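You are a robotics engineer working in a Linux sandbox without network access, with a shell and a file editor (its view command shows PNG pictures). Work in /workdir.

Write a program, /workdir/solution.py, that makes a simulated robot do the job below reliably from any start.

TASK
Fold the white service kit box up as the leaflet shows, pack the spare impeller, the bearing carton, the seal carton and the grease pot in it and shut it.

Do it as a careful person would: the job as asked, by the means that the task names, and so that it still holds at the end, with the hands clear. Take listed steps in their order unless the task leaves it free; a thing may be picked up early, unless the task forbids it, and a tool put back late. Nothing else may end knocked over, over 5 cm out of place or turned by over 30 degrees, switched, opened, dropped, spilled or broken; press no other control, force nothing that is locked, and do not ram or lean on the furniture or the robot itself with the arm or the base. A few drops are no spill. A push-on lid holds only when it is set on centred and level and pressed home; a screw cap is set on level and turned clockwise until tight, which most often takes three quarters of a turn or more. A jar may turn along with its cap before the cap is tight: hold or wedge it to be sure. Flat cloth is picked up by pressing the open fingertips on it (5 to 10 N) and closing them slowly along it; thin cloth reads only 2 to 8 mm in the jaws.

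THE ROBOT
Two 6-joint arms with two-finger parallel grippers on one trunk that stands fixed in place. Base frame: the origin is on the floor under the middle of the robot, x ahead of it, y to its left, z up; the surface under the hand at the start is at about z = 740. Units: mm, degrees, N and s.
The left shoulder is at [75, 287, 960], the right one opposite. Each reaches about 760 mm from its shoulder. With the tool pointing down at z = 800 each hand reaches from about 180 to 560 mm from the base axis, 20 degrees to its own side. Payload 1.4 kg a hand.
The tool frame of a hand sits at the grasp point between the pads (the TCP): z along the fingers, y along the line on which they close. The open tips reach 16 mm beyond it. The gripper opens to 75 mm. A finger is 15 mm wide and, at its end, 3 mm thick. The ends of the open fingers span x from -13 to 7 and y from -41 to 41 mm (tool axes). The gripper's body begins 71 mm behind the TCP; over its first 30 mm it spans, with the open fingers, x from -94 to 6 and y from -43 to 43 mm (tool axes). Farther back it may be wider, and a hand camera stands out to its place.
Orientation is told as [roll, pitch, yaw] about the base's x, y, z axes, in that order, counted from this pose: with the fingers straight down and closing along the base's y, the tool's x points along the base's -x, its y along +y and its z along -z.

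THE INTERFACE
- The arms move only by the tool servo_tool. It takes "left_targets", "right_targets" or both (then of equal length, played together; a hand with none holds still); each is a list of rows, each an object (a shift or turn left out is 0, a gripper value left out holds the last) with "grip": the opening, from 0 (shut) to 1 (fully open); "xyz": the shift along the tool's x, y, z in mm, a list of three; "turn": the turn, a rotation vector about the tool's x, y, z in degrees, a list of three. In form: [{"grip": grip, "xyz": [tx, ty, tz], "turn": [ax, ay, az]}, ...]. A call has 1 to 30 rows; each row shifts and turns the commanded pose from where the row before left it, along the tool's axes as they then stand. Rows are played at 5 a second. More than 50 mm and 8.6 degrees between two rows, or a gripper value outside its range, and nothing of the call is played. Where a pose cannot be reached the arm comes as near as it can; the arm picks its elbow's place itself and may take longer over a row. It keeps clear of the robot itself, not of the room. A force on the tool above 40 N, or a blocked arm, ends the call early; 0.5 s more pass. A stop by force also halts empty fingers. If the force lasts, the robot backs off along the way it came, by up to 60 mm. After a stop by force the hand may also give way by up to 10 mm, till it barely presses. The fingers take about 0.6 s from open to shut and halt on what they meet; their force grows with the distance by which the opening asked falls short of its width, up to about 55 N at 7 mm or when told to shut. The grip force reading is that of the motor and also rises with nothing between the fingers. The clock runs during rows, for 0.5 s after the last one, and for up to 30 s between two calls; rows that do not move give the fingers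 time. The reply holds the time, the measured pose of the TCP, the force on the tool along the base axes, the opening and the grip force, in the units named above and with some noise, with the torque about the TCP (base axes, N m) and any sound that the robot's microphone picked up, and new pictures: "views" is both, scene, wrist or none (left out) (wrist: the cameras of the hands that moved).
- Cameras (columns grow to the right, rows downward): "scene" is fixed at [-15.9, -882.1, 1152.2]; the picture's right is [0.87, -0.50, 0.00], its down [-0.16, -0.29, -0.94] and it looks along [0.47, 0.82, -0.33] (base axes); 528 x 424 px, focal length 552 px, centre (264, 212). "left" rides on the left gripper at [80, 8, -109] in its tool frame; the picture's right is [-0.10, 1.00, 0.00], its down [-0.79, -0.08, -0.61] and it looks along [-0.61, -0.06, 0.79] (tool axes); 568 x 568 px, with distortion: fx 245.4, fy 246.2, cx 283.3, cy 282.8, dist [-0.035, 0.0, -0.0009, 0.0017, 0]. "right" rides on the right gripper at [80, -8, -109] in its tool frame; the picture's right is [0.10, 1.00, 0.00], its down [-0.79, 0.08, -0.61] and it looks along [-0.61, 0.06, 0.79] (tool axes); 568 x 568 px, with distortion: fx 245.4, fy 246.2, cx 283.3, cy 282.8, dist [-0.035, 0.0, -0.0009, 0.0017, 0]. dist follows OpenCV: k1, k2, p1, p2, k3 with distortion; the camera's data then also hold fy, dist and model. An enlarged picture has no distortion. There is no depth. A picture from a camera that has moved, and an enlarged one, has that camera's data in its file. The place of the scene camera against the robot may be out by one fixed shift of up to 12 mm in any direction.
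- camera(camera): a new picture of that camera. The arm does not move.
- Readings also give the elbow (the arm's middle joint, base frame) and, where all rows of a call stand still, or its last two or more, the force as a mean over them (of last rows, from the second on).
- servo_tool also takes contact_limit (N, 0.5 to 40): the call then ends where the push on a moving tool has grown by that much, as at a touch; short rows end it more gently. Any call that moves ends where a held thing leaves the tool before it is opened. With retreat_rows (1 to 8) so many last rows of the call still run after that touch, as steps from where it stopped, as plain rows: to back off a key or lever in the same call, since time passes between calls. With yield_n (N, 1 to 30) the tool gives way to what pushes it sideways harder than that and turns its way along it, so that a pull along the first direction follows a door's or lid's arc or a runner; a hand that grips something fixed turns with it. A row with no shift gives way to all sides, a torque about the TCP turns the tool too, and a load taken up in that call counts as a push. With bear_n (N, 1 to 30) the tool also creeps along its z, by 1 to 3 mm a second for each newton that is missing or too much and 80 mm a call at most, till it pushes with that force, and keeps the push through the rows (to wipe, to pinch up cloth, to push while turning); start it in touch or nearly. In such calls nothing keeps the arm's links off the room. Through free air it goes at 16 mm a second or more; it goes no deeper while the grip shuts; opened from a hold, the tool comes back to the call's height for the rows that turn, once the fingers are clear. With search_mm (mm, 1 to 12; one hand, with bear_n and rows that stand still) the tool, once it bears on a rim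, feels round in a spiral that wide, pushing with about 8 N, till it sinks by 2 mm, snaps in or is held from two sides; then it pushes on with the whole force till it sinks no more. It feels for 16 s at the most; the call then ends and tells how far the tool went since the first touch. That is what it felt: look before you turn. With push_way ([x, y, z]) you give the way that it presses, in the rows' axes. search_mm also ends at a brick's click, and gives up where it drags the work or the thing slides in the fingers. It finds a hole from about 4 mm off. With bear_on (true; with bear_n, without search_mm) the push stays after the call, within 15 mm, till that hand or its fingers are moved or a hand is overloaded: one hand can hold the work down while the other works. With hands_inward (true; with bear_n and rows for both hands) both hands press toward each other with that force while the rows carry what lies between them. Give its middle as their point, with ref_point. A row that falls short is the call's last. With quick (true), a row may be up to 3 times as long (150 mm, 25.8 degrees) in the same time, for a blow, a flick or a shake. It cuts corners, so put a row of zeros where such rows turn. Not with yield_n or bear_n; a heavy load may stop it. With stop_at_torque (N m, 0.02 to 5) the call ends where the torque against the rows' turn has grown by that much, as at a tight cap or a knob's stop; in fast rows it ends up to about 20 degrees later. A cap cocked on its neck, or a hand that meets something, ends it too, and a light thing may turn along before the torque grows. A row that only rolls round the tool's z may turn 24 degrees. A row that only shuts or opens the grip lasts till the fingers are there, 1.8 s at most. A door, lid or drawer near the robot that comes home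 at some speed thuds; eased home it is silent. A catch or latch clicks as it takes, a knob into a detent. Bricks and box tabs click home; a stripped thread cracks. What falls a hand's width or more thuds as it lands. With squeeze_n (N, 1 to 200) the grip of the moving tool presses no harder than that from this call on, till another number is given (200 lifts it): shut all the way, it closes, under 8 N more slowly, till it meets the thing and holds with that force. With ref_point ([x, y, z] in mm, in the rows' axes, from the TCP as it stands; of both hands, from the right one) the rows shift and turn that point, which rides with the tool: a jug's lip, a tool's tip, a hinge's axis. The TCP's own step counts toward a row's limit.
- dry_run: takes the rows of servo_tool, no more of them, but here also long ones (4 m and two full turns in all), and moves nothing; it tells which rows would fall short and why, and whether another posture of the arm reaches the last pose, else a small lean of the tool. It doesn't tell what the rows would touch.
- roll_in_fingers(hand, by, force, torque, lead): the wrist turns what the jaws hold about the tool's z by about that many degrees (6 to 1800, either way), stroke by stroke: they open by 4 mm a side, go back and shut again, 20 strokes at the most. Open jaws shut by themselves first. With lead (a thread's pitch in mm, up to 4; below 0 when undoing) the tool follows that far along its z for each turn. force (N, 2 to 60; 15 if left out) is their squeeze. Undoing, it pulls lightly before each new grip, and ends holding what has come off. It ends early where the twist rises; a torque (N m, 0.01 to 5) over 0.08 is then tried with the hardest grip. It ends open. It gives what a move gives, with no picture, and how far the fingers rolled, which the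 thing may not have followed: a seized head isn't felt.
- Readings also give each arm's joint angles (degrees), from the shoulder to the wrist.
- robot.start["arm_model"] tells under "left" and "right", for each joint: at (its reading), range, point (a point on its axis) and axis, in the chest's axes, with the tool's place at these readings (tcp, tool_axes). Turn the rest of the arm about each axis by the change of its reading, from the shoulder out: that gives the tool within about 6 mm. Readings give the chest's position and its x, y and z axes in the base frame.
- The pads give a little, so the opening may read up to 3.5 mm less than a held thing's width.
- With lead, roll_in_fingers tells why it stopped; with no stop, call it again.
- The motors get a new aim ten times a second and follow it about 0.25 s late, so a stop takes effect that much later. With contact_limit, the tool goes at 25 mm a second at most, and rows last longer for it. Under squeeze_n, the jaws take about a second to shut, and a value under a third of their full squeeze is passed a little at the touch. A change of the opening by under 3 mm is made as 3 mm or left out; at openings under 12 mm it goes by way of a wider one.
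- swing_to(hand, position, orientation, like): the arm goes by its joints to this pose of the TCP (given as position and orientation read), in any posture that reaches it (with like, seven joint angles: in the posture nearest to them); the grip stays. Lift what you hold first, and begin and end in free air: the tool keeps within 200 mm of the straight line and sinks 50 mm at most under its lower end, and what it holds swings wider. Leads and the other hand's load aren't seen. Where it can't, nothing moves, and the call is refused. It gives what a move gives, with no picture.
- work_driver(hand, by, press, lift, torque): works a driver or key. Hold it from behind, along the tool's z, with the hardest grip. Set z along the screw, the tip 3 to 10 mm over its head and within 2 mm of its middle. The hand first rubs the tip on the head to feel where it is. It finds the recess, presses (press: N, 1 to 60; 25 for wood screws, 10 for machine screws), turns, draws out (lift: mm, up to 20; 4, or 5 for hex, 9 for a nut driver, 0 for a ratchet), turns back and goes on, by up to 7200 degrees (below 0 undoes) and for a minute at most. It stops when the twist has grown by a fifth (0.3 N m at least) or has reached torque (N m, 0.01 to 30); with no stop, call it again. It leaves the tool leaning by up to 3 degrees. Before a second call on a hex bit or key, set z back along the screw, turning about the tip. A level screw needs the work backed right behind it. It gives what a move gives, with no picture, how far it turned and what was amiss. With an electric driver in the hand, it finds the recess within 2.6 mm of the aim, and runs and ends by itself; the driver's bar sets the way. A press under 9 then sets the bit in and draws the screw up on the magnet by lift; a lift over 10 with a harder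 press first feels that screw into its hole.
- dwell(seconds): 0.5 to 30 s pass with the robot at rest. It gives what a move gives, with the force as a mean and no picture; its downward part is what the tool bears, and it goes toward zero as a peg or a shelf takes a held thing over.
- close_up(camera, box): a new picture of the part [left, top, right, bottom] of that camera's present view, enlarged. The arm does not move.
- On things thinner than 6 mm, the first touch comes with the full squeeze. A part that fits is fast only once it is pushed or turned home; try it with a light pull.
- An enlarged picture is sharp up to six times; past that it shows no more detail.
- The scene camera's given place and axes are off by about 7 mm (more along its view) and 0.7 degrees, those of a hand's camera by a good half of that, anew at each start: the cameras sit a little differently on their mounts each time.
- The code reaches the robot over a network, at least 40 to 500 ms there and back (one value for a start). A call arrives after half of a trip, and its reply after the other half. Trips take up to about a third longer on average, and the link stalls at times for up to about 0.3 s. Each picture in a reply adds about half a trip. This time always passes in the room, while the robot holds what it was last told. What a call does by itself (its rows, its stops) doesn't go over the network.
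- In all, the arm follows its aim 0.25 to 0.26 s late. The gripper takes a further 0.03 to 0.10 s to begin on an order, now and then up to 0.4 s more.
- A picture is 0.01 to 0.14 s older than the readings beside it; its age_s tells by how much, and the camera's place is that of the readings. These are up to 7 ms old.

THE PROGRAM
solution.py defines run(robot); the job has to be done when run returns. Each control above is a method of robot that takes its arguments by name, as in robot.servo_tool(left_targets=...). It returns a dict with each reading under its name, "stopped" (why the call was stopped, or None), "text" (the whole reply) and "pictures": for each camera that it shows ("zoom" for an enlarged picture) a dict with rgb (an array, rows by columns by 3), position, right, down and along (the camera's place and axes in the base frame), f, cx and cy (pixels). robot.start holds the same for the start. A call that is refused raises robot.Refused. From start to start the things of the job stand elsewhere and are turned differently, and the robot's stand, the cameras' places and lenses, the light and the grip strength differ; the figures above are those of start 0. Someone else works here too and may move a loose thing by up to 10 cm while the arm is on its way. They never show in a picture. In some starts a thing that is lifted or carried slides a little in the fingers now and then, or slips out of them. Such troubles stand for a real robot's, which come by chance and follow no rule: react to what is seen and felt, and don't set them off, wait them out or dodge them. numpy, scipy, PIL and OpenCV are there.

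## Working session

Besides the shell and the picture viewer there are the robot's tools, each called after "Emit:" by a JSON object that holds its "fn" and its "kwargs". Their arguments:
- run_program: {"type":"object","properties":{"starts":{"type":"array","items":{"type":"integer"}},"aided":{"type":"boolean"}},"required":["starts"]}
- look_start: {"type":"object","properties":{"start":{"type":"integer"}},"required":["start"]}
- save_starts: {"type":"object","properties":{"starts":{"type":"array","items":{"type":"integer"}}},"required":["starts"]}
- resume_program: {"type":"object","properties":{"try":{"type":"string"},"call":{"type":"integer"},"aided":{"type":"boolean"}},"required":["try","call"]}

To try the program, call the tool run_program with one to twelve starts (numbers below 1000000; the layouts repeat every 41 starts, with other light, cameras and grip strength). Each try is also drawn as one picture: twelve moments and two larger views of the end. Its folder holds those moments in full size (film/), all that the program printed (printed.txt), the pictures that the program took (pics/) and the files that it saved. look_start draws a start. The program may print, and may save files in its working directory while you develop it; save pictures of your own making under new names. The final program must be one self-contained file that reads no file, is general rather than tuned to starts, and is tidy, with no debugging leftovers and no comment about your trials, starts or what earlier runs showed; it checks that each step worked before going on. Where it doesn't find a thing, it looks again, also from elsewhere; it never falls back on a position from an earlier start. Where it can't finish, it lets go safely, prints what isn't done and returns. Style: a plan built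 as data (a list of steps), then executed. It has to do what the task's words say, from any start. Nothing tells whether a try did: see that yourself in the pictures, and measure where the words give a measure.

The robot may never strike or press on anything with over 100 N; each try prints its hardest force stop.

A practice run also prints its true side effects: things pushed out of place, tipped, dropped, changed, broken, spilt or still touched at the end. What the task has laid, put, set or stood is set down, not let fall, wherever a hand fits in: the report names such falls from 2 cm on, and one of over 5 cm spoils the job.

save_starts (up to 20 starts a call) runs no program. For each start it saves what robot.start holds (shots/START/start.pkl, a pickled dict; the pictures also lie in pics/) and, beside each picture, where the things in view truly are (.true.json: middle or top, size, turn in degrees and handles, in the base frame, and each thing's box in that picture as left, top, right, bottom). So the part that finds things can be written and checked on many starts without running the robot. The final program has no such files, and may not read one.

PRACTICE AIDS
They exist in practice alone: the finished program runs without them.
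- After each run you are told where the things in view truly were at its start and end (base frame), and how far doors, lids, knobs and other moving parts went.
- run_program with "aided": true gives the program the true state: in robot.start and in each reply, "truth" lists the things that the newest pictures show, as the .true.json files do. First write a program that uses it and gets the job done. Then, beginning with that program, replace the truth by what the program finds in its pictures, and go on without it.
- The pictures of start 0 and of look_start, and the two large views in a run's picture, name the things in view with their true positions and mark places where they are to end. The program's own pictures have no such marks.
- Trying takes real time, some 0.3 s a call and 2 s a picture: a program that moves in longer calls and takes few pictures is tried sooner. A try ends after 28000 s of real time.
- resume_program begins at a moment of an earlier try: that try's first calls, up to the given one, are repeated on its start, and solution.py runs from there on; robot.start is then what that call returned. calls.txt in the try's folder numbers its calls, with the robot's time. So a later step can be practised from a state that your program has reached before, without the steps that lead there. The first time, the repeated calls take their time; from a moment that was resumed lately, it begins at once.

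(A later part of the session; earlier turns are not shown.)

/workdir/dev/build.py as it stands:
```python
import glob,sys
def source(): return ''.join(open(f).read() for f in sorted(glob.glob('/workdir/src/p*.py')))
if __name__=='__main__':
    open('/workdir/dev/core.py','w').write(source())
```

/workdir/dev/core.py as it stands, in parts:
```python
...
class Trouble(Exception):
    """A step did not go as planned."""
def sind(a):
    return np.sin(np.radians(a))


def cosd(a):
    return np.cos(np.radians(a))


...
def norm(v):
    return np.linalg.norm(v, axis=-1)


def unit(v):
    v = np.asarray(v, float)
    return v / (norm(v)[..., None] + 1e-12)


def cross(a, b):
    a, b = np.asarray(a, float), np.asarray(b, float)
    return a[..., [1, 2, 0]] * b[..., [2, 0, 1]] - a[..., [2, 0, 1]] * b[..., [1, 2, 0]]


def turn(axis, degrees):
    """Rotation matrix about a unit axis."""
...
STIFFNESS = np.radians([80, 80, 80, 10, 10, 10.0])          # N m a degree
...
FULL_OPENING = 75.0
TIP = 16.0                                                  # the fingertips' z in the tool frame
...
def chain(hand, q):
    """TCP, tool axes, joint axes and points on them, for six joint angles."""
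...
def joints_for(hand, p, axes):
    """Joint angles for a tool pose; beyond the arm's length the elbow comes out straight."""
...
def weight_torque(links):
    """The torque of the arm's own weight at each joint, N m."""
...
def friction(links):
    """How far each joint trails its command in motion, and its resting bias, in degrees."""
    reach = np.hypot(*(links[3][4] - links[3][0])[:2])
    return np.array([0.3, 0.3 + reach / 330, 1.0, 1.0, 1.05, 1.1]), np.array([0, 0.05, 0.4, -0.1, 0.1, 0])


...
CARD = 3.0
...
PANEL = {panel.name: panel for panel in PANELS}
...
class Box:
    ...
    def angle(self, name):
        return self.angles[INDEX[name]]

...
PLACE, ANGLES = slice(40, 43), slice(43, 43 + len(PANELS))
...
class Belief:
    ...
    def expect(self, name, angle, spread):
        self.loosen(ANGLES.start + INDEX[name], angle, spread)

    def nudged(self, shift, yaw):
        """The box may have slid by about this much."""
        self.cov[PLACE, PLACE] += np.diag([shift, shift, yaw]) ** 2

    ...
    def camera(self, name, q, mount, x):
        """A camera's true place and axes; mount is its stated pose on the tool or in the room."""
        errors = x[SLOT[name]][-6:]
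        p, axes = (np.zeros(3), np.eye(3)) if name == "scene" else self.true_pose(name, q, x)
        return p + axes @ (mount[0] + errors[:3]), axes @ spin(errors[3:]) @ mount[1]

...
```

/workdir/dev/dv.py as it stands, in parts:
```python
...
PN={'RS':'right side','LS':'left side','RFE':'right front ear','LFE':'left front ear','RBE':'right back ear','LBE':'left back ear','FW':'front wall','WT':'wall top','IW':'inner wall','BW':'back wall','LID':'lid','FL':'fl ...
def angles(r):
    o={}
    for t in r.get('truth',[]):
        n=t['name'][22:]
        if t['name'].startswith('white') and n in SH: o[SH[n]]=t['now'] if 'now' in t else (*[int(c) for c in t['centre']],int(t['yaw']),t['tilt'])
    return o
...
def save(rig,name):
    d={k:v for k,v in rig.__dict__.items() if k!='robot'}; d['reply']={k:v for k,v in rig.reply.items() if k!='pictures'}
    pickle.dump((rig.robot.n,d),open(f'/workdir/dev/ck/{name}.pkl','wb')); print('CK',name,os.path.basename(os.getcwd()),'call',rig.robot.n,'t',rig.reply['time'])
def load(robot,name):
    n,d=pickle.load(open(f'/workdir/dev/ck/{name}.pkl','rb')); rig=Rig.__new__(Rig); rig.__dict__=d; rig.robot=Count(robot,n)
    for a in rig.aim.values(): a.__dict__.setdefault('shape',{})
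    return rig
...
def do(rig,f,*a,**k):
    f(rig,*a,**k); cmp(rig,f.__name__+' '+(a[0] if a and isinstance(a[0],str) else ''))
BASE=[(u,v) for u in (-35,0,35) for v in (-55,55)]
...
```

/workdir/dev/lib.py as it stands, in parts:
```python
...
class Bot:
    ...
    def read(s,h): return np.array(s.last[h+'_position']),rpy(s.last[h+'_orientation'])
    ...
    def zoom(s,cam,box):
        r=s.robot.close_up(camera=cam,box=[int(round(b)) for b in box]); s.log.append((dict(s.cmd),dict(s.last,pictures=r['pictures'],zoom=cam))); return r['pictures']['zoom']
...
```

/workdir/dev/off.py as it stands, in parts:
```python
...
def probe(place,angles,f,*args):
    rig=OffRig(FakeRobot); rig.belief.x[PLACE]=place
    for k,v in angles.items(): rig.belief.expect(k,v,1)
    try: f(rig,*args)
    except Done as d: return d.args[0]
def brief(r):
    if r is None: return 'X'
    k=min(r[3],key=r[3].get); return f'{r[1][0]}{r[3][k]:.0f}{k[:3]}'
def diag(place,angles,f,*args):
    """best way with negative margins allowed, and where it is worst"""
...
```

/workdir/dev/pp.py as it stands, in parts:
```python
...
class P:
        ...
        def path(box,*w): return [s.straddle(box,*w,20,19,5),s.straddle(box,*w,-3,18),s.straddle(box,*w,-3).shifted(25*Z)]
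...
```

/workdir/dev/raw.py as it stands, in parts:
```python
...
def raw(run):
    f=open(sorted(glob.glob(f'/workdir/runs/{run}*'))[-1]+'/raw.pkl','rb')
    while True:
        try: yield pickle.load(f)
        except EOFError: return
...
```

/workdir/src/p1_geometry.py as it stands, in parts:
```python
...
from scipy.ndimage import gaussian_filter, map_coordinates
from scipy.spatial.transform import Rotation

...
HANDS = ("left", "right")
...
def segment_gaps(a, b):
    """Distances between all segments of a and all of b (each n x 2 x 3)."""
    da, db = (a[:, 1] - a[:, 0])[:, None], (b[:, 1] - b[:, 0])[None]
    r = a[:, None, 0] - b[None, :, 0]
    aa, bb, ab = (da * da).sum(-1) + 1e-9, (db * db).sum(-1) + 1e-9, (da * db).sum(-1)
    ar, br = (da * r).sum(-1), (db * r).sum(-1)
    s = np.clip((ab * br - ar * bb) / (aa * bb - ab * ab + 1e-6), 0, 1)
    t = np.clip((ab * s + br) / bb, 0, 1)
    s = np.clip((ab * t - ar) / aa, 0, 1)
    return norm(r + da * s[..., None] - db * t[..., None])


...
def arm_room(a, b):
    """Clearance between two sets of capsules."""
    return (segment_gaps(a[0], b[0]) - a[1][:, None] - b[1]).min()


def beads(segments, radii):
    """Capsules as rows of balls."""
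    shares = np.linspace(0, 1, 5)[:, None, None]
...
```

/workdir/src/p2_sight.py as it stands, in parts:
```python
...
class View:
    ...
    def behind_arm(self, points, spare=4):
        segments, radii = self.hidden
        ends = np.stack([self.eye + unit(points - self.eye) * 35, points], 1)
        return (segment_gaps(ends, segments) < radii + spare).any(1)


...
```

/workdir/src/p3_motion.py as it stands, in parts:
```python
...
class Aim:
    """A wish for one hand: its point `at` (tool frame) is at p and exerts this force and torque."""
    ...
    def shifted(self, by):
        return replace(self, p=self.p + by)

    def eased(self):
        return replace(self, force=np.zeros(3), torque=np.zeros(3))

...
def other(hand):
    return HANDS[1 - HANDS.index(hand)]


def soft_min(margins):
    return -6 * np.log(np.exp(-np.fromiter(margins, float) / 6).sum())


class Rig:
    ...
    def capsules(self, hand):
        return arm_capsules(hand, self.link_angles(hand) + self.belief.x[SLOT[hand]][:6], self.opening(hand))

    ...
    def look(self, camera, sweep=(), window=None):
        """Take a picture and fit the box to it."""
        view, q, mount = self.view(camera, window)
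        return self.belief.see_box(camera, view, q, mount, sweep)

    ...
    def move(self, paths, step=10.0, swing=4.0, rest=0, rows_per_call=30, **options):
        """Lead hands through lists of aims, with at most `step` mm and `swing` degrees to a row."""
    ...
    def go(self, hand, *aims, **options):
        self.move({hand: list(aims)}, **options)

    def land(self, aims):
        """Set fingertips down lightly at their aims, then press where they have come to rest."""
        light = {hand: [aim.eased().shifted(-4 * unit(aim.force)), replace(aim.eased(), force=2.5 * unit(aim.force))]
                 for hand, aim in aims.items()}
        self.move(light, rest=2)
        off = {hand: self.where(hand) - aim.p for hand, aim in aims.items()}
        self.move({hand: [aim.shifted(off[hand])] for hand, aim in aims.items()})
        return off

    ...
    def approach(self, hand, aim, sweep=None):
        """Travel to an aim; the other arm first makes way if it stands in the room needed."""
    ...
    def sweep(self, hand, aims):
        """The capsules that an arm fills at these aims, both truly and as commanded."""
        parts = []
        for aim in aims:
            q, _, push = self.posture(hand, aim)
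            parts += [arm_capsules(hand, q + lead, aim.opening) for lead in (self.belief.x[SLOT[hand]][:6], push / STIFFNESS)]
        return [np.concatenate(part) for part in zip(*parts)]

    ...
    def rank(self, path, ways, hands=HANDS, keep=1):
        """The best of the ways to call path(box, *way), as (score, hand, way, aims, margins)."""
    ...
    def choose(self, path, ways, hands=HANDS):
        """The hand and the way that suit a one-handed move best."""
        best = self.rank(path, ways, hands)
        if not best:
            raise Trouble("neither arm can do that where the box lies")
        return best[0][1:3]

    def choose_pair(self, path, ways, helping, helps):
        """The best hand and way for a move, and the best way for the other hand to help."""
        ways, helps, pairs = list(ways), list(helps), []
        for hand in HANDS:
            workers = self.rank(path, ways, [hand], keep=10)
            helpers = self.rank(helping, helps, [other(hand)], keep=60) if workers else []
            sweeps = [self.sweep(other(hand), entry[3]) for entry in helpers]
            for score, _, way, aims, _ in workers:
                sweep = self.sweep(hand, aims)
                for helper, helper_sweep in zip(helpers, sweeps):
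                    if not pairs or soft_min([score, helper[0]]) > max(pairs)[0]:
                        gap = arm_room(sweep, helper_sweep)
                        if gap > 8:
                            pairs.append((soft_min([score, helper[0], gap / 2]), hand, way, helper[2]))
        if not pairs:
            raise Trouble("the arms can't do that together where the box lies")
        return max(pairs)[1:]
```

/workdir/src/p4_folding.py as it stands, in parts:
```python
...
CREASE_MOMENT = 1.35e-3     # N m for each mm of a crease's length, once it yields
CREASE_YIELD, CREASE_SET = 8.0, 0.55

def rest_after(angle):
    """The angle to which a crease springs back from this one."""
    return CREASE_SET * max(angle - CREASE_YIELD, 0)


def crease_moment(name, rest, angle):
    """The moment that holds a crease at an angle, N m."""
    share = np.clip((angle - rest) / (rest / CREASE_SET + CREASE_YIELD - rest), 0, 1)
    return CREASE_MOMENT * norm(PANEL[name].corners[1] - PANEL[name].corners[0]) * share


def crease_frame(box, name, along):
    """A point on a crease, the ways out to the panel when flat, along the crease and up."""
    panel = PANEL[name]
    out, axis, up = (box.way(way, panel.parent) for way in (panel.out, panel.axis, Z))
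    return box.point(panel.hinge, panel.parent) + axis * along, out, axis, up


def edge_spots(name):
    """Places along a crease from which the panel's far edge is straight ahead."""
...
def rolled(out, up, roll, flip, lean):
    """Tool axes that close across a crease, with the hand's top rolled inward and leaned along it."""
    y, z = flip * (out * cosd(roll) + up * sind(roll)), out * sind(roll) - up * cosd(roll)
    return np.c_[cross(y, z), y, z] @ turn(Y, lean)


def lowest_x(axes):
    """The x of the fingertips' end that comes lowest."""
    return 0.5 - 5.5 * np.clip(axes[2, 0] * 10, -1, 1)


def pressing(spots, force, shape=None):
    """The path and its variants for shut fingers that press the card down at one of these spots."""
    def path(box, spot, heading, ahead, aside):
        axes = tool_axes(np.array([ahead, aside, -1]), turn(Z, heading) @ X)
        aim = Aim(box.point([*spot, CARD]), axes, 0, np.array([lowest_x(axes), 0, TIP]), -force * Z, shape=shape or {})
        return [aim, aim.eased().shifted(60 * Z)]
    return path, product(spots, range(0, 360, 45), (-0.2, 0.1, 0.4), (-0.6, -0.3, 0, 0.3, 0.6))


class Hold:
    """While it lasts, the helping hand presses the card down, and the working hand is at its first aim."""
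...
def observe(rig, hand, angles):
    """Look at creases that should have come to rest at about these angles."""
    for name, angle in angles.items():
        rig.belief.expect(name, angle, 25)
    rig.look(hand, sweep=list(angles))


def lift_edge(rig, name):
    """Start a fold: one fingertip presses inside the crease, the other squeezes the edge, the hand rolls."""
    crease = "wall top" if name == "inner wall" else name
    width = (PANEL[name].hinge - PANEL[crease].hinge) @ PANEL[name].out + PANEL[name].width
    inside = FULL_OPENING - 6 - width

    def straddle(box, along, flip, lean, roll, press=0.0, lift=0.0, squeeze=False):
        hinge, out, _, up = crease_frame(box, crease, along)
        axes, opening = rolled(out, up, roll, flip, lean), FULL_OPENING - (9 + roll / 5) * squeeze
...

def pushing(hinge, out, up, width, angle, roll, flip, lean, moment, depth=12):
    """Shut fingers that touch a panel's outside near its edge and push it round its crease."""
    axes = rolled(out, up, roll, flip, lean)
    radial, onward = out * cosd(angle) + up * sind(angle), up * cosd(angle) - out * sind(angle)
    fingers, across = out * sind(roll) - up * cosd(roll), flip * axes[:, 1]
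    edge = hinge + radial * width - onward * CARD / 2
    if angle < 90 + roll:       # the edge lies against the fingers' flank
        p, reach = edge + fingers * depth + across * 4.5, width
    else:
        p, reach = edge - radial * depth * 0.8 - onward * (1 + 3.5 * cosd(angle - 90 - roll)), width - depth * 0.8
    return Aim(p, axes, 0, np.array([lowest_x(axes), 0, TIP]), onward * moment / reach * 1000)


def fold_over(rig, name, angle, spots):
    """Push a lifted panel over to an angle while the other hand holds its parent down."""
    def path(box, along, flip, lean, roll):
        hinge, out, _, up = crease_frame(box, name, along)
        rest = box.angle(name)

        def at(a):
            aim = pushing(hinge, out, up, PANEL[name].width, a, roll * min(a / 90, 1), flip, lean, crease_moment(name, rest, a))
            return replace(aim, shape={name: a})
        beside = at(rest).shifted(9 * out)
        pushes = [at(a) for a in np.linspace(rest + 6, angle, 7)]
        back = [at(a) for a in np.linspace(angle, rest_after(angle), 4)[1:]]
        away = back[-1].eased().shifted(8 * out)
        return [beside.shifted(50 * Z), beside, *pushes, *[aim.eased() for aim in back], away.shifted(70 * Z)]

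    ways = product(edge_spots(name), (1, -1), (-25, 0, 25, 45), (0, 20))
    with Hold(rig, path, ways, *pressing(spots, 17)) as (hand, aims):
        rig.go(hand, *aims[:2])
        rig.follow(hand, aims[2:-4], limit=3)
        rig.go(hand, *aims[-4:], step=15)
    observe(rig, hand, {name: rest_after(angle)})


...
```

Emit:
{"fn": "resume_program", "kwargs": {"try": "027_start0", "call": 48, "aided": true}}

```text
start 0: the program ran to its end; ended at 231 s after 70 calls; force stops 0; side effects: none; picture: runs/030_start0/film.png
truly, at the start (base frame, mm): white service kit box middle [428.0, 18.0, 741.0], turned -175.0 degrees; spare impeller middle [639.0, 179.0, 749.0], turned 109.0 degrees; white service kit box inside top [428.0, 16.0, 743.0], turned -175.0 degrees; bearing carton middle [424.0, 270.0, 748.0], turned -92.0 degrees; seal carton middle [508.0, -498.0, 749.0], turned -111.0 degrees; grease pot middle [302.0, -366.0, 749.0], turned -155.0 degrees; white service kit box right lid wing middle [334.0, -213.0, 741.0], turned to 0.0 degrees (shut 90.0, open 0.0); white service kit box lid middle [446.0, -201.0, 741.0], turned to 0.0 degrees (shut 90.0, open 0.0); white service kit box lid flap middle [454.0, -303.0, 741.0], turned to 0.0 degrees (shut 90.0, open 0.0); white service kit box right back ear middle [315.0, -104.0, 741.0], turned to 0.0 degrees (shut 90.0, open 0.0); white service kit box right front ear middle [297.0, 120.0, 741.0], turned to -0.0 degrees (shut 90.0, open 0.0); white service kit box back wall middle [437.0, -94.0, 741.0], turned to -0.0 degrees (shut 90.0, open 0.0); white service kit box right side middle [306.0, 8.0, 741.0], turned to 0.0 degrees (shut 90.0, open 0.0); white service kit box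 left lid wing middle [557.0, -195.0, 741.0], turned to 0.0 degrees (shut 90.0, open 0.0); white service kit box front wall middle [419.0, 130.0, 741.0], turned to -0.0 degrees (shut 90.0, open 0.0); white service kit box wall top middle [416.0, 158.0, 741.0], turned to -0.0 degrees (shut 90.0, open 0.0)
truly, at the end (base frame, mm): white service kit box middle [380.0, 20.0, 742.0], turned -180.0 degrees; spare impeller middle [639.0, 179.0, 749.0], turned 109.0 degrees; white service kit box inside top [380.0, 18.0, 743.0], turned -180.0 degrees; bearing carton middle [424.0, 270.0, 748.0], turned -92.0 degrees; seal carton middle [508.0, -498.0, 749.0], turned -111.0 degrees; grease pot middle [302.0, -366.0, 749.0], turned -155.0 degrees; white service kit box inner wall middle [379.0, 190.0, 742.0], turned to 0.4 degrees (shut 90.0, open 0.0); white service kit box wall top middle [379.0, 161.0, 742.0], turned to 1.1 degrees (shut 90.0, open 0.0); white service kit box front wall middle [379.0, 132.0, 742.0], turned to -0.0 degrees (shut 90.0, open 0.0); white service kit box right front ear middle [258.0, 132.0, 746.0], turned to 0.1 degrees (shut 90.0, open 0.0); white service kit box left front ear middle [501.0, 133.0, 742.0], turned to 0.4 degrees (shut 90.0, open 0.0); white service kit box right side middle [258.0, 19.0, 746.0], turned to 10.1 degrees (shut 90.0, open 0.0); white service kit box left side middle [502.0, 21.0, 742.0], turned to 0.3 degrees (shut 90.0, open 0.0); white service kit box lid flap middle [381.0, -302.0, 742.0], turned to 0.2 degrees (shut 90.0, open 0.0); white service kit box right lid wing middle [269.0, -203.0, 744.0], turned to 6.9 degrees (shut 90.0, open 0.0); white service kit box back wall middle [380.0, -92.0, 742.0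], turned to -0.0 degrees (shut 90.0, open 0.0)
truly, parts that move: white service kit box right lid wing turns from 90 (shut) to 0 (open) degrees: 0 at the start, 0 to 24.1 on the way, 6.9 at the end; white service kit box lid turns from 90 (shut) to 0 (open) degrees: 0 at the start, -0.2 to 0.1 on the way, 0 at the end; white service kit box lid flap turns from 90 (shut) to 0 (open) degrees: 0 at the start, 0 to 13.9 on the way, 0.2 at the end; white service kit box right back ear turns from 90 (shut) to 0 (open) degrees: 0 at the start, 0 to 0.1 on the way, 0.1 at the end; white service kit box right front ear turns from 90 (shut) to 0 (open) degrees: -0 at the start, -0 to 0.3 on the way, 0.1 at the end; white service kit box back wall turns from 90 (shut) to 0 (open) degrees: -0 at the start, -0.1 to 0.2 on the way, -0 at the end; white service kit box right side turns from 90 (shut) to 0 (open) degrees: 0 at the start, 0 to 27.4 on the way, 10.1 at the end; white service kit box left lid wing turns from 90 (shut) to 0 (open) degrees: 0 at the start, 0 to 17.5 on the way, 5.2 at the end
right wing 20 16 4 0.3/58.3/15 10.3/57.1/15 17.2/56.3/12 24.1/51.5/8 6.9/33.1/0 rest 6.9/75.1/0
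left wing 20 16 4 1.0/63.7/14 11.3/63.0/11 17.5/61.6/11 5.2/38.2/0 rest 5.2/75.1/0
flap 20 20 4 0.4/70.6/6 13.9/68.9/12 0.2/50.2/0 rest 0.2/74.7/0
right side 20 13 4 0.3/61.7/10 9.1/61.6/9 15.4/60.3/11 21.5/59.9/9 27.4/58.3/9 10.1/29.5/0 rest 10.1/75.1/0
left side 20 20 4 0.5/64.1/11 8.4/60.3/6 0.1/46.1/0 rest 0.1/74.5/0
inner wall 20 16 4 0.5/68.2/7 4.9/67.5/13 8.5/67.0/10 10.4/57.6/8 rest 1.1/75.1/0
```

```bash
cd /workdir; cat dev/raw.py; cat > dev/t9.py <<'E'
import sys; sys.path.insert(0,'/workdir/dev')
from dv import *
import glob
rows=[]
for f in sorted(glob.glob('/workdir/runs/0*/raw.pkl')):
    F=open(f,'rb')
    while 1:
        try: n,d,st=pickle.load(F)
        except EOFError: break
        if st: continue
        for h,(c,r,felt,tq,head,force) in d.items():
            if norm(force)>0 or r[0][2]<765: continue
            qc,qr=joints_for(h,*c),joints_for(h,*r); band,bias=friction(chain(h,qr))
            rows.append((qc-qr,head,band,bias,weight_torque(chain(h,qr))))
L,H,B,Bi,W=map(np.array,zip(*rows)); print(len(L))
np.set_printoptions(precision=2)
for j in range(6):
    for s in (1,-1):
        m=H[:,j]*s>0.99
        print(j+1,s,m.sum(),'lag pct',np.percentile(L[m,j],[5,25,50,75,95]),'model',(B[m,j]*s-Bi[m,j]).mean().round(2),'err sd',(L[m,j]-(B[m,j]*s-Bi[m,j])).std().round(2))
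E
python3 dev/t9.py
```

```text
import sys,glob,pickle; sys.path.insert(0,'/workdir/dev')
from core import *
np.set_printoptions(precision=2,suppress=True,linewidth=170)
def raw(run):
    f=open(sorted(glob.glob(f'/workdir/runs/{run}*'))[-1]+'/raw.pkl','rb')
    while True:
        try: yield pickle.load(f)
        except EOFError: return
if __name__=='__main__':
    A=[];T=[];H=[]
    for n,d,st in raw(sys.argv[1]):
        for h,(c,r,F,tq,hd,fa) in d.items():
            if st: continue
            q=joints_for(h,*r); L=chain(h,q); lag=joints_for(h,*c)-q
            tau=cross(L[2],L[0]-L[3])@F/1000-L[2]@np.array(tq); A.append(lag); T.append(tau/STIFFNESS); H.append(hd)
    A,T,H=map(np.array,(A,T,H))
    for j in range(6):
        M=np.c_[A[:,j],H[:,j],np.ones(len(A))]; c=np.linalg.lstsq(M,T[:,j],rcond=None)[0]; print(j,c,(M@c-T[:,j]).std().round(2),abs(A[:,j]).max().round(1))
62
1 1 15 lag pct [-0.25  0.01  0.16  0.32  0.48] model 0.3 err sd 0.25
1 -1 32 lag pct [-0.67 -0.52 -0.28 -0.18 -0.01] model -0.3 err sd 0.22
2 1 13 lag pct [0.51 0.92 1.12 1.5  1.88] model 1.52 err sd 0.34
2 -1 48 lag pct [-2.52 -1.75 -1.52 -1.23 -0.96] model -1.37 err sd 0.58
3 1 17 lag pct [0.1  0.58 0.71 0.82 1.12] model 0.6 err sd 0.29
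3 -1 32 lag pct [-2.26 -1.23 -1.   -0.68 -0.41] model -1.4 err sd 0.61
4 1 44 lag pct [0.15 0.48 0.69 1.18 1.54] model 1.1 err sd 0.56
4 -1 17 lag pct [-0.96 -0.88 -0.78 -0.68 -0.52] model -0.9 err sd 0.16
5 1 15 lag pct [0.78 0.9  1.05 1.14 1.26] model 0.95 err sd 0.17
5 -1 24 lag pct [-1.22 -0.98 -0.85 -0.81 -0.5 ] model -1.15 err sd 0.28
6 1 19 lag pct [0.57 0.73 0.81 0.94 1.37] model 1.1 err sd 0.25
6 -1 27 lag pct [-1.4  -1.17 -0.86 -0.6  -0.39] model -1.1 err sd 0.33
```

```bash
cd /workdir; python3 - <<'E'
import re
s=open('src/p4_folding.py').read()
a=s.index('def lift_edge'); b=s.index('def pushing')
s=s[:a]+'''def lift_edge(rig, name, enough=24):
    """Start a fold: one fingertip presses inside the crease, the other squeezes the edge, the hand rolls."""
    crease = "wall top" if name == "inner wall" else name
    width = (PANEL[name].hinge - PANEL[crease].hinge) @ PANEL[name].out + PANEL[name].width

    def straddle(box, along, flip, roll, press=0.0, lift=0.0, squeeze=False):
        hinge, out, _, up = crease_frame(box, crease, along)
        inside = FULL_OPENING - 7 - width * cosd(min(box.angle(crease), 20))
        axes, opening = rolled(out, up, roll, flip, 0), FULL_OPENING - (9 + roll / 6) * squeeze
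        force = lift * (up * cosd(roll) - out * sind(roll))
        inward = 3 * squeeze * max(0, 1 - roll / 20)
        tip = np.array([lowest_x(axes), -flip * (opening / 2 + np.clip(1.5 + roll / 3, 0, 3)), TIP])
        return Aim(hinge - out * inside + up * CARD / 2, axes, opening, tip, force - press * up - inward * out,
                   cross(flip * axes[:, 1] * opening / 1000, force), 24 * squeeze)

    def path(box, *way):
        return [straddle(box, *way, 30, 15, 4), straddle(box, *way, -3, 19), straddle(box, *way, -3).shifted(35 * Z)]

    def at(*state):
        return straddle(box, *way, *state).shifted(off)

    hand, way = rig.choose(path, product(edge_spots(name), (1, -1)))
    rig.approach(hand, path(rig.box, *way)[-1], rig.sweep(hand, path(rig.box, *way)))
    rig.look(hand)
    for _ in range(7):
        box = rig.box
        roll = 14 if box.angle(crease) < 4 else 30
        off = rig.land({hand: straddle(box, *way, -3.5, 19)})[hand]
        rig.go(hand, at(-3.5, 19, -1, True), rest=3, squeeze_n=8)
        rig.go(hand, at(3, 19, 5, True), at(roll, 20 - roll / 6, 4, True), squeeze_n=11)
        rig.go(hand, at(roll / 4, 14, 0, True), at(roll / 4, 8), at(roll / 4).shifted(8 * Z), at(-3).shifted(40 * Z), rest=1)
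        rig.belief.nudged(4, 1)
        observe(rig, hand, {crease: box.angle(crease) + 8})
        if rig.box.angle(crease) >= enough:
            return rig.go(hand, at(-3).shifted(75 * Z), step=25, squeeze_n=200)
    raise Trouble(f"the {name} doesn't come up")


'''+s[b:]
s=s.replace("CREASE_YIELD, CREASE_SET = 8.0, 0.55","CREASE_YIELD, CREASE_SET = 10.0, 0.56")
s=s.replace("np.linspace(rest + 6, angle, 7)]","np.linspace(rest + 6, angle, 9)]").replace("aims[2:-4], limit=3)","aims[2:-4], limit=5)")
open('src/p4_folding.py','w').write(s)
s=open('src/p3_motion.py').read()
s=s.replace('''        light = {hand: [aim.eased().shifted(-4 * unit(aim.force)), replace(aim.eased(), force=2.5 * unit(aim.force))]
                 for hand, aim in aims.items()}
        self.move(light, rest=2)''','''        self.move({hand: [aim.eased().shifted(-10 * unit(aim.force))] for hand, aim in aims.items()}, step=15)
        self.move({hand: [replace(aim.eased(), force=2 * unit(aim.force))] for hand, aim in aims.items()}, step=4, rest=1)''')
open('src/p3_motion.py','w').write(s)
s=open('dev/dv.py').read()
s+='''
_ob=core.observe
def ob(rig,hand,ang):
    _ob(rig,hand,ang); open('log.txt','a').write('  seen '+' '.join(f'{k}={rig.box.angle(k):.0f}' for k in ang)+'\\n')
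core.observe=ob
def steps(rig,*plan):
    for f,*a in plan:
        try:
            if isinstance(f,str): save(rig,f)
            else: do(rig,f,*a)
        except Trouble as t:
            print('TROUBLE',f.__name__,a[:1],t); return False
    return True
'''
open('dev/dv.py','w').write(s)
E
python3 dev/build.py
cat > solution.py <<'E'
import sys; sys.path.insert(0,'/workdir/dev')
from dv import *
def run(robot):
    rig=load(robot,'canon')
    steps(rig,(lift_edge,'left side'),(lift_edge,'right side'),('lifted',),(fold_over,'left side',172,BASE),(fold_over,'right side',172,BASE),('sides',))
E
```

```text
(no output)
```

Emit:
{"fn": "resume_program", "kwargs": {"try": "027_start0", "call": 48, "aided": true}}

```text
start 0: the program ran to its end; ended at 232 s after 65 calls; force stops 0; side effects: none; picture: runs/031_start0/film.png
truly, at the start (base frame, mm): white service kit box middle [428.0, 18.0, 741.0], turned -175.0 degrees; spare impeller middle [639.0, 179.0, 749.0], turned 109.0 degrees; white service kit box inside top [428.0, 16.0, 743.0], turned -175.0 degrees; bearing carton middle [424.0, 270.0, 748.0], turned -92.0 degrees; seal carton middle [508.0, -498.0, 749.0], turned -111.0 degrees; grease pot middle [302.0, -366.0, 749.0], turned -155.0 degrees; white service kit box right lid wing middle [334.0, -213.0, 741.0], turned to 0.0 degrees (shut 90.0, open 0.0); white service kit box lid middle [446.0, -201.0, 741.0], turned to 0.0 degrees (shut 90.0, open 0.0); white service kit box lid flap middle [454.0, -303.0, 741.0], turned to 0.0 degrees (shut 90.0, open 0.0); white service kit box right back ear middle [315.0, -104.0, 741.0], turned to 0.0 degrees (shut 90.0, open 0.0); white service kit box right front ear middle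 [297.0, 120.0, 741.0], turned to -0.0 degrees (shut 90.0, open 0.0); white service kit box back wall middle [437.0, -94.0, 741.0], turned to -0.0 degrees (shut 90.0, open 0.0); white service kit box right side middle [306.0, 8.0, 741.0], turned to 0.0 degrees (shut 90.0, open 0.0); white service kit box left lid wing middle [557.0, -195.0, 741.0], turned to 0.0 degrees (shut 90.0, open 0.0); white service kit box front wall middle [419.0, 130.0, 741.0], turned to -0.0 degrees (shut 90.0, open 0.0); white service kit box wall top middle [416.0, 158.0, 741.0], turned to -0.0 degrees (shut 90.0, open 0.0)
truly, at the end (base frame, mm): white service kit box middle [436.0, 18.0, 741.0], turned 177.0 degrees; spare impeller middle [639.0, 179.0, 749.0], turned 109.0 degrees; white service kit box inside top [436.0, 17.0, 743.0], turned 177.0 degrees; bearing carton middle [424.0, 270.0, 748.0], turned -92.0 degrees; seal carton middle [508.0, -498.0, 749.0], turned -111.0 degrees; grease pot middle [302.0, -366.0, 749.0], turned -155.0 degrees; white service kit box right side middle [316.0, 25.0, 751.0], turned to 22.6 degrees (shut 90.0, open 0.0); white service kit box right back ear middle [311.0, -87.0, 751.0], turned to 0.1 degrees (shut 90.0, open 0.0); white service kit box back wall middle [431.0, -94.0, 742.0], turned to 0.1 degrees (shut 90.0, open 0.0); white service kit box right front ear middle [322.0, 137.0, 751.0], turned to 0.2 degrees (shut 90.0, open 0.0); white service kit box right lid wing middle [313.0, -198.0, 742.0], turned to 0.3 degrees (shut 90.0, open 0.0); white service kit box front wall middle [442.0, 130.0, 742.0], turned to 0.3 degrees (shut 90.0, open 0.0); white service kit box lid middle [425.0, -201.0, 742.0], turned to -0.1 degrees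 (shut 90.0, open 0.0); white service kit box wall top middle [444.0, 159.0, 742.0], turned to 0.2 degrees (shut 90.0, open 0.0); white service kit box inner wall middle [445.0, 188.0, 742.0], turned to -0.1 degrees (shut 90.0, open 0.0); white service kit box left side middle [558.0, 12.0, 742.0], turned to 0.2 degrees (shut 90.0, open 0.0)
truly, parts that move: white service kit box right lid wing turns from 90 (shut) to 0 (open) degrees: 0 at the start, 0 to 0.3 on the way, 0.3 at the end; white service kit box lid turns from 90 (shut) to 0 (open) degrees: 0 at the start, -0.3 to 0.1 on the way, -0.1 at the end; white service kit box lid flap turns from 90 (shut) to 0 (open) degrees: 0 at the start, 0 to 0.2 on the way, 0.2 at the end; white service kit box right back ear turns from 90 (shut) to 0 (open) degrees: 0 at the start, 0 to 0.1 on the way, 0.1 at the end; white service kit box right front ear turns from 90 (shut) to 0 (open) degrees: -0 at the start, -0 to 0.2 on the way, 0.2 at the end; white service kit box back wall turns from 90 (shut) to 0 (open) degrees: -0 at the start, -0.1 to 0.3 on the way, 0.1 at the end; white service kit box right side turns from 90 (shut) to 0 (open) degrees: 0 at the start, 0 to 49.9 on the way, 22.6 at the end; white service kit box left lid wing turns from 90 (shut) to 0 (open) degrees: 0 at the start, 0 to 0.3 on the way, 0.3 at the end
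t134 lift_edge left side LS=0/26 d(1,4,-0.1)@396,17,-180
TROUBLE lift_edge ['right side'] the right side doesn't come up
```

```bash
cd /workdir; dev/lg | grep -v " land " | cut -c1-150
```

```text
  choose ('right', ((49.799999999998064), 1))
56 lift_edge r@-82,49,3 e-4,0,-1 r0,1,0 F3,-1,-17 w59/8
57 lift_edge r@-75,50,0 e3,1,-4 r1,0,0 F2,2,-11 w41/0
58 lift_edge r@-76,48,43 e2,-1,-1 r0,0,0 F-6,-2,0 w75/0
  seen left side=26
60 lift_edge r@-80,47,80 e-2,-3,1 r-1,1,0 F-2,-1,-1 w75/0
  choose ('right', ((-49.79999999999804), 1))
68 lift_edge r@87,49,3 e3,1,-1 r1,-1,0 F-3,0,-20 w59/10 box395,17,741,-180,0
69 lift_edge r@84,48,0 e0,0,-5 r0,-1,0 F-1,-1,-13 w47/0 RS=3
70 lift_edge r@84,47,43 e0,-2,-2 r0,0,0 F2,2,0 w75/0
  seen right side=7
75 lift_edge r@87,49,3 e5,0,-2 r1,-1,0 F-4,-2,-23 w60/5
76 lift_edge r@82,48,-4 e0,-1,-9 r0,-1,0 F-2,-3,-9 w37/0 box395,19,741,180,0 RS=6
77 lift_edge r@83,46,44 e1,-3,-1 r0,0,0 F1,2,0 w75/0 box397,18,741,180,0
  seen right side=10
82 lift_edge r@86,49,3 e4,0,-1 r0,-1,0 F-4,-1,-22 w64/5
83 lift_edge r@81,47,-3 e0,-2,-8 r-1,0,0 F-4,-2,-10 w39/0 box400,19,741,179,0 RS=13
84 lift_edge r@81,46,44 e-1,-3,0 r-1,0,0 F1,2,1 w75/0 box402,19,741,179,0 RS=12
  seen right side=14
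89 lift_edge r@85,49,3 e4,0,-2 r1,-1,0 F-3,-1,-22 w63/6 box400,19,741,179,0
90 lift_edge r@84,47,-1 e3,-2,-6 r0,-1,0 F-4,-2,-11 w47/14 box409,19,741,179,0 RS=36
91 lift_edge r@83,45,43 e2,-4,-1 r0,0,0 F1,1,0 w75/0 box412,18,741,179,0 RS=12
  seen right side=16
96 lift_edge r@83,48,3 e4,1,-2 r1,-1,0 F-3,0,-22 w64/7 box409,18,741,179,0
97 lift_edge r@83,46,-1 e4,-1,-5 r0,-1,0 F-3,-2,-10 w49/1 box418,19,741,178,0 RS=39
98 lift_edge r@80,43,44 e1,-4,0 r0,0,0 F1,2,0 w75/0 box422,18,741,178,0 RS=14
  seen right side=18
103 lift_edge r@83,48,3 e5,0,-1 r1,-1,0 F-3,-1,-21 w67/6 box419,18,741,178,0
104 lift_edge r@82,46,-1 e4,-2,-5 r0,-1,0 F-3,-2,-10 w48/1 box429,18,741,178,0 RS=41
105 lift_edge r@79,43,44 e1,-5,0 r0,0,0 F2,2,1 w75/0 RS=18
  seen right side=21
110 lift_edge r@83,48,3 e5,0,-1 r1,-1,0 F-4,0,-22 w64/6
111 lift_edge r@83,46,-2 e5,-2,-6 r0,-1,0 F-3,-2,-11 w46/14 box436,19,741,177,0 RS=50
112 lift_edge r@80,43,43 e2,-5,-2 r0,0,0 F1,2,1 w75/0 RS=23
  seen right side=23
```

```bash
cd /workdir
cat > dev/t10.py <<'E'
import sys; sys.path.insert(0,'/workdir/dev')
from dv import *
h='left'
print('J4 actual / commanded (11 N pull) for far edge at x,y; best flip; roll 0')
for x in (460,480,500,520,545):
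    o=[]
    for y in (50,100,150,200,250,300):
        best=None
        for flip in (1,-1):
            R=rolled(X,Z,0,flip,0); tip=np.array([x+4,y,741.]); q=joints_for(h,tip-R[:,2]*16,R); L=chain(h,q)
            push=cross(L[2],tip-L[3])@np.array([-11,0,4.4])/1000; c=q+push/STIFFNESS
            if best is None or c[3]<best[1][3]: best=q,c,flip,push
        o.append(f'{best[0][3]:.0f}/{best[1][3]:.0f}({best[3][3]:.1f})')
    print(x,*o)
E
python3 dev/t10.py; ls runs/031_start0/fit | head -4
```

```text
J4 actual / commanded (11 N pull) for far edge at x,y; best flip; roll 0
460 48/62(2.4) 44/59(2.6) 41/57(2.7) 40/55(2.8) 39/55(2.8) 39/56(2.8)
480 52/66(2.5) 47/62(2.6) 45/60(2.7) 43/59(2.8) 42/58(2.8) 43/59(2.8)
500 56/70(2.5) 51/66(2.6) 48/64(2.7) 47/62(2.8) 46/62(2.8) 46/62(2.8)
520 62/76(2.5) 56/71(2.6) 53/68(2.7) 51/67(2.8) 50/66(2.8) 50/67(2.8)
545 73/87(2.5) 64/79(2.6) 59/75(2.7) 57/73(2.8) 56/72(2.8) 56/73(2.8)
001_right.jpg
002_right.jpg
003_right.jpg
004_right.jpg
```

```bash
cd /workdir; python3 - <<'E'
s=open('src/p4_folding.py').read()
s=s.replace('''def pressing(spots, force, shape=None):''','''def pressing(spots, force, against=np.zeros(3), shape=None):''')
s=s.replace('''np.array([lowest_x(axes), 0, TIP]), -force * Z, shape=shape or {})''','''np.array([lowest_x(axes), 0, TIP]), against - force * Z, shape=shape or {})''')
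s=s.replace('''def pushing(hinge''','''def raise_edge(rig, name, angle, spots, thrust=11):
    """Start a fold: the pad of an open finger thrusts against the panel's edge and carries it up."""
    width = PANEL[name].width

    def path(box, along, flip, roll):
        hinge, out, _, up = crease_frame(box, name, along)
        rest = box.angle(name)
        depth = min(width * sind(rest) + CARD / 2, 10)

        def at(a, thrust=0.0, clear=0.0):
            axes = rolled(out, up, roll + 0.25 * (a - rest), flip, 0)
            radial, onward = out * cosd(a) + up * sind(a), up * cosd(a) - out * sind(a)
            force = onward * crease_moment(name, rest, a) / width * 1000 - thrust * radial
            pad = np.array([0.5, flip * FULL_OPENING / 2, TIP - depth])
            return Aim(hinge + radial * width + out * clear, axes, FULL_OPENING, pad, force, shape={name: a})
        down = replace(at(rest, 0, 7), force=-2.0 * up * (depth < 10))
        lifts = [at(a, thrust * min(1, (110 - a) / 70)) for a in np.linspace(rest, angle, 6)]
        return [down.eased().shifted(40 * Z), down, *lifts, at(rest_after(angle), 2), at(rest_after(angle), 0, 8).eased().shifted(60 * Z)]

    out = rig.box.way(PANEL[name].out)
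    with Hold(rig, path, product(edge_spots(name), (1, -1), (-5,)), *pressing(spots, 22, 0.45 * thrust * out)) as (hand, aims):
        rig.go(hand, aims[1].eased().shifted(8 * Z))
        rig.go(hand, aims[1], step=4, rest=1)
        rig.go(hand, replace(aims[2], force=aims[1].force + 0.25 * aims[2].force), rest=1)
        for aim in aims[2:-2]:
            rig.go(hand, aim, step=4)
        rig.go(hand, *aims[-2:])
    observe(rig, hand, {name: rest_after(angle)})


def pushing(hinge''')
open('src/p4_folding.py','w').write(s)
s=open('src/p3_motion.py').read()
s=s.replace("aim.eased().shifted(-10 * unit(aim.force))","aim.eased().shifted(10 * Z)").replace("force=2 * unit(aim.force))","force=-2 * Z)")
open('src/p3_motion.py','w').write(s)
E
python3 dev/build.py; cat dev/off.py | head -60
```

```text
"""offline rig for feasibility scans"""
import sys; sys.path.insert(0,'/workdir/dev')
from core import *
import core,pickle,time
np.set_printoptions(precision=1,suppress=True,linewidth=170)
class Done(Exception): pass
class FakeRobot:
    start=pickle.load(open('/workdir/shots/0/start.pkl','rb'))
class OffRig(Rig):
    def choose(s,path,ways,hands=HANDS):
        b=s.rank(path,ways,hands); raise Done((b[0][0],b[0][1],b[0][2],b[0][4]) if b else None)
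    def choose_pair(s,path,ways,helping,helps):
        try: h,w,hp=Rig.choose_pair(s,path,ways,helping,helps)
        except Trouble: raise Done(None)
        a=s.rank(path,[w],[h])[0]; b=s.rank(helping,[hp],[other(h)])[0]; gap=arm_room(s.sweep(h,a[3]),s.sweep(other(h),b[3]))
        raise Done((soft_min([a[0],b[0],gap/2]),h,(w,hp),{**a[4],**{'H'+k:v for k,v in b[4].items()},'gap':gap/2}))
def probe(place,angles,f,*args):
    rig=OffRig(FakeRobot); rig.belief.x[PLACE]=place
    for k,v in angles.items(): rig.belief.expect(k,v,1)
    try: f(rig,*args)
    except Done as d: return d.args[0]
def brief(r):
    if r is None: return 'X'
    k=min(r[3],key=r[3].get); return f'{r[1][0]}{r[3][k]:.0f}{k[:3]}'
def diag(place,angles,f,*args):
    """best way with negative margins allowed, and where it is worst"""
    class D(OffRig):
        def one(s,path,ways,hands):
            out=[]
            for hand in hands:
                best=None
                for w in ways:
                    aims=path(s.box,*w); ms=[s.margins(hand,a,s.box.folded(a.shape)) for a in aims]
                    least={}
                    for i,m in enumerate(ms):
                        for k,v in m.items():
                            if v<least.get(k,(99,))[0]: least[k]=(round(v),i)
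                    sc=soft_min(v[0] for v in least.values())
                    if best is None or sc>best[0]: best=(round(sc),hand[0],tuple(round(c) if np.isscalar(c) and abs(c)>=1 else c for c in w),{k:v for k,v in least.items() if v[0]<10})
                out.append(best)
            return out
        def choose(s,path,ways,hands=HANDS): raise Done(s.one(path,list(ways),hands))
        def choose_pair(s,path,ways,helping,helps): raise Done(s.one(path,list(ways),HANDS)+['H']+s.one(helping,list(helps)[::3],HANDS))
    rig=D(FakeRobot); rig.belief.x[PLACE]=place
    for k,v in angles.items(): rig.belief.expect(k,v,1)
    try: f(rig,*args)
    except Done as d: print(args[0] if args else f.__name__,*d.args[0])
```

View /workdir/runs/031_start0/fit/002_right.jpg

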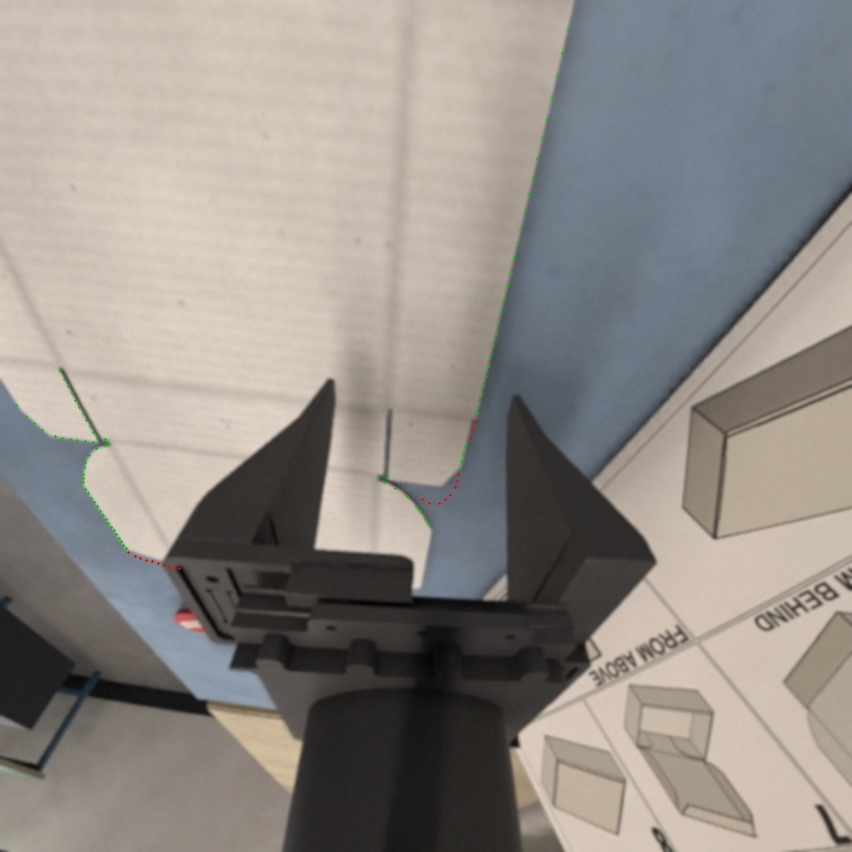

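```bash
cd /workdir
python3 - <<'E'
s=open('dev/dv.py').read()
s=s.replace('''    _ob(rig,hand,ang); open''','''    if CHEAT:
        rig.robot.camera(camera='scene')
        for k,v in angles(rig.robot.last).items():
            if k=='box': rig.belief.x[PLACE]=*v[:2],v[3]; rig.belief.nudged(2,1)
            else: rig.belief.expect(PN[k],v,.5)
        rig.look(hand); return
    _ob(rig,hand,ang); open''').replace("_ob=core.observe","_ob=core.observe; CHEAT=True")
open('dev/dv.py','w').write(s)
E
cat > dev/t11.py <<'E'
from off import *
BASE=[(u,v) for u in (-35,0,35) for v in (-55,55)]
for pl in ((397,17,181),(375,17,181)):
  for n in ('left side','right side'):
    print(pl,n,brief(probe(pl,{},raise_edge,n,70,BASE))); diag(pl,{},raise_edge,n,70,BASE)
E
cd dev; python3 t11.py
```

```text
(397, 17, 181) left side l1joi
left side (-2, 'l', (-50, -1, -5), {'joints': (1, 7), 'load': (6, 4)}) (-4, 'r', (50, 1, -5), {'joints': (-2, 0), 'load': (7, 4)}) H (17, 'l', ((35, -55), 90, -0.2, -0.6), {}) (16, 'r', ((35, 55), 225, 0.1, 0.6), {})
(397, 17, 181) right side X
right side (15, 'l', (np.float64(0.0), -1, -5), {}) (14, 'r', (np.float64(0.0), 1, -5), {}) H (12, 'l', ((35, -55), 180, -0.2, -0.6), {}) (10, 'r', ((35, 55), 135, -0.2, 0.3), {})
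(375, 17, 181) left side X
left side (-3, 'l', (-50, -1, -5), {'joints': (-1, 7), 'load': (6, 4)}) (-4, 'r', (50, 1, -5), {'joints': (-3, 7), 'load': (7, 4)}) H (18, 'l', ((35, -55), 90, -0.2, -0.6), {}) (17, 'r', ((35, 55), 225, 0.1, 0.6), {})
(375, 17, 181) right side X
right side (12, 'l', (np.float64(0.0), -1, -5), {}) (12, 'r', (-50, 1, -5), {}) H (13, 'l', ((35, -55), 135, -0.2, -0.6), {}) (11, 'r', ((35, 55), 270, 0.1, -0.3), {})
```

```bash
cd /workdir; python3 - <<'E'
s=open('src/p3_motion.py').read()
a=s.index('    def choose_pair')
s=s[:a]+'''    def choose_pair(self, path, ways, helping, helps):
        """The best hand and way for a move, and the best way for the other hand to help."""
        ways, helps, best = list(ways), list(helps), (-np.inf,)
        for hand in HANDS:
            workers = self.rank(path, ways, [hand], keep=12)
            helpers = self.rank(helping, helps, [other(hand)], keep=len(helps)) if workers else []
            sweeps = {}
            for score, _, way, aims, _ in workers:
                sweep = self.sweep(hand, aims)
                for k, helper in enumerate(helpers):
                    if soft_min([score, helper[0]]) < best[0] + 0.5:
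                        break
                    if k not in sweeps:
                        sweeps[k] = self.sweep(other(hand), helper[3])
                    gap = arm_room(sweep, sweeps[k])
                    if gap > 6:
                        best = max(best, (soft_min([score, helper[0], gap / 2]), hand, way, helper[2]))
        if len(best) == 1:
            raise Trouble("the arms can't do that together where the box lies")
        return best[1:]
'''
open('src/p3_motion.py','w').write(s)
s=open('src/p1_geometry.py').read()
s=s.replace('''    """Clearance between two sets of capsules."""
    return (segment_gaps(a[0], b[0]) - a[1][:, None] - b[1]).min()''','''    """Clearance between two sets of capsules."""
    (middle_a, size_a), (middle_b, size_b) = ((s.mean(1), norm(s[:, 1] - s[:, 0]) / 2 + r) for s, r in (a, b))
    apart = cdist(middle_a, middle_b)
    near = apart - size_a[:, None] - size_b <= (apart - a[1][:, None] - b[1]).min() + 1e-6
    i, k = np.nonzero(near)
    return (segment_gaps(a[0][i], b[0][k]) - a[1][i] - b[1][k]).min()''')
s=s.replace('''    """Distances between all segments of a and all of b (each n x 2 x 3)."""
    da, db = (a[:, 1] - a[:, 0])[:, None], (b[:, 1] - b[:, 0])[None]
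    r = a[:, None, 0] - b[None, :, 0]''','''    """Distances between the segments of a and those of b (each ... x 2 x 3)."""
    da, db, r = a[..., 1, :] - a[..., 0, :], b[..., 1, :] - b[..., 0, :], a[..., 0, :] - b[..., 0, :]''')
s=s.replace("from scipy.spatial.transform","from scipy.spatial.distance import cdist\nfrom scipy.spatial.transform")
open('src/p1_geometry.py','w').write(s)
s=open('src/p2_sight.py').read()
s=s.replace("segment_gaps(ends, segments)","segment_gaps(ends[:, None], segments)")
open('src/p2_sight.py','w').write(s)
s=open('src/p4_folding.py').read()
s=s.replace("roll + 0.25 * (a - rest)","roll + 0.35 * (a - rest)")
open('src/p4_folding.py','w').write(s)
E
python3 dev/build.py; cat > dev/t11.py <<'E'
from off import *
BASE=[(u,v) for u in (-35,0,35) for v in (-60,60)]
for pl in ((397,17,181),(375,17,181)):
  for n in ('left side','right side'):
    t=time.time(); r=probe(pl,{},raise_edge,n,60,BASE); print(pl,n,brief(r),r and r[2],round(time.time()-t,1))
E
cd dev; python3 t11.py
```

```text
(397, 17, 181) left side l1joi ((np.float64(-49.79999999999804), -1, -5), ((35, 60), 135, 0.4, 0.3)) 0.7
(397, 17, 181) right side r4gap ((np.float64(-49.79999999999804), 1, -5), ((-35, -60), 180, -0.2, -0.6)) 2.4
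(375, 17, 181) left side X None 0.0
(375, 17, 181) right side r4gap ((np.float64(-49.79999999999804), 1, -5), ((-35, -60), 180, -0.2, -0.6)) 2.4
```

```bash
cd /workdir; python3 - <<'E'
s=open('src/p4_folding.py').read()
s=s.replace("    def path(box, along, flip, roll):\n        hinge, out, _, up = crease_frame(box, name, along)\n        rest = box.angle(name)\n        depth","    def path(box, along, flip, roll, skew):\n        hinge, out, _, up = crease_frame(box, name, along)\n        rest = box.angle(name)\n        depth")
s=s.replace("axes = rolled(out, up, roll + 0.35 * (a - rest), flip, 0)","axes = rolled(out, up, roll + 0.25 * (a - rest), flip, 0) @ turn(Z, skew)")
s=s.replace("product(edge_spots(name), (1, -1), (-5,))","product(edge_spots(name), (1, -1), (-5,), (0, -12, 12))")
open('src/p4_folding.py','w').write(s)
E
python3 dev/build.py; (cd dev; python3 t11.py)
cat > solution.py <<'E'
import sys; sys.path.insert(0,'/workdir/dev')
from dv import *
BASE=[(u,v) for u in (-35,0,35) for v in (-60,60)]
def run(robot):
    rig=load(robot,'canon')
    steps(rig,(raise_edge,'left side',70,BASE),(raise_edge,'right side',70,BASE),('lifted',))
E
```

```text
(397, 17, 181) left side l4joi ((np.float64(-49.79999999999804), -1, -5, 12), ((35, 60), 135, 0.4, 0.3)) 0.7
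(397, 17, 181) right side r7Hlo ((np.float64(-49.79999999999804), 1, -5, -12), ((-35, -60), 180, -0.2, -0.6)) 3.7
(375, 17, 181) left side l6loa ((np.float64(-49.79999999999804), -1, -5, 12), ((0, 60), 135, 0.4, 0.6)) 1.6
(375, 17, 181) right side r9Hlo ((np.float64(-49.79999999999804), 1, -5, 12), ((-35, -60), 180, -0.2, -0.6)) 3.2
```

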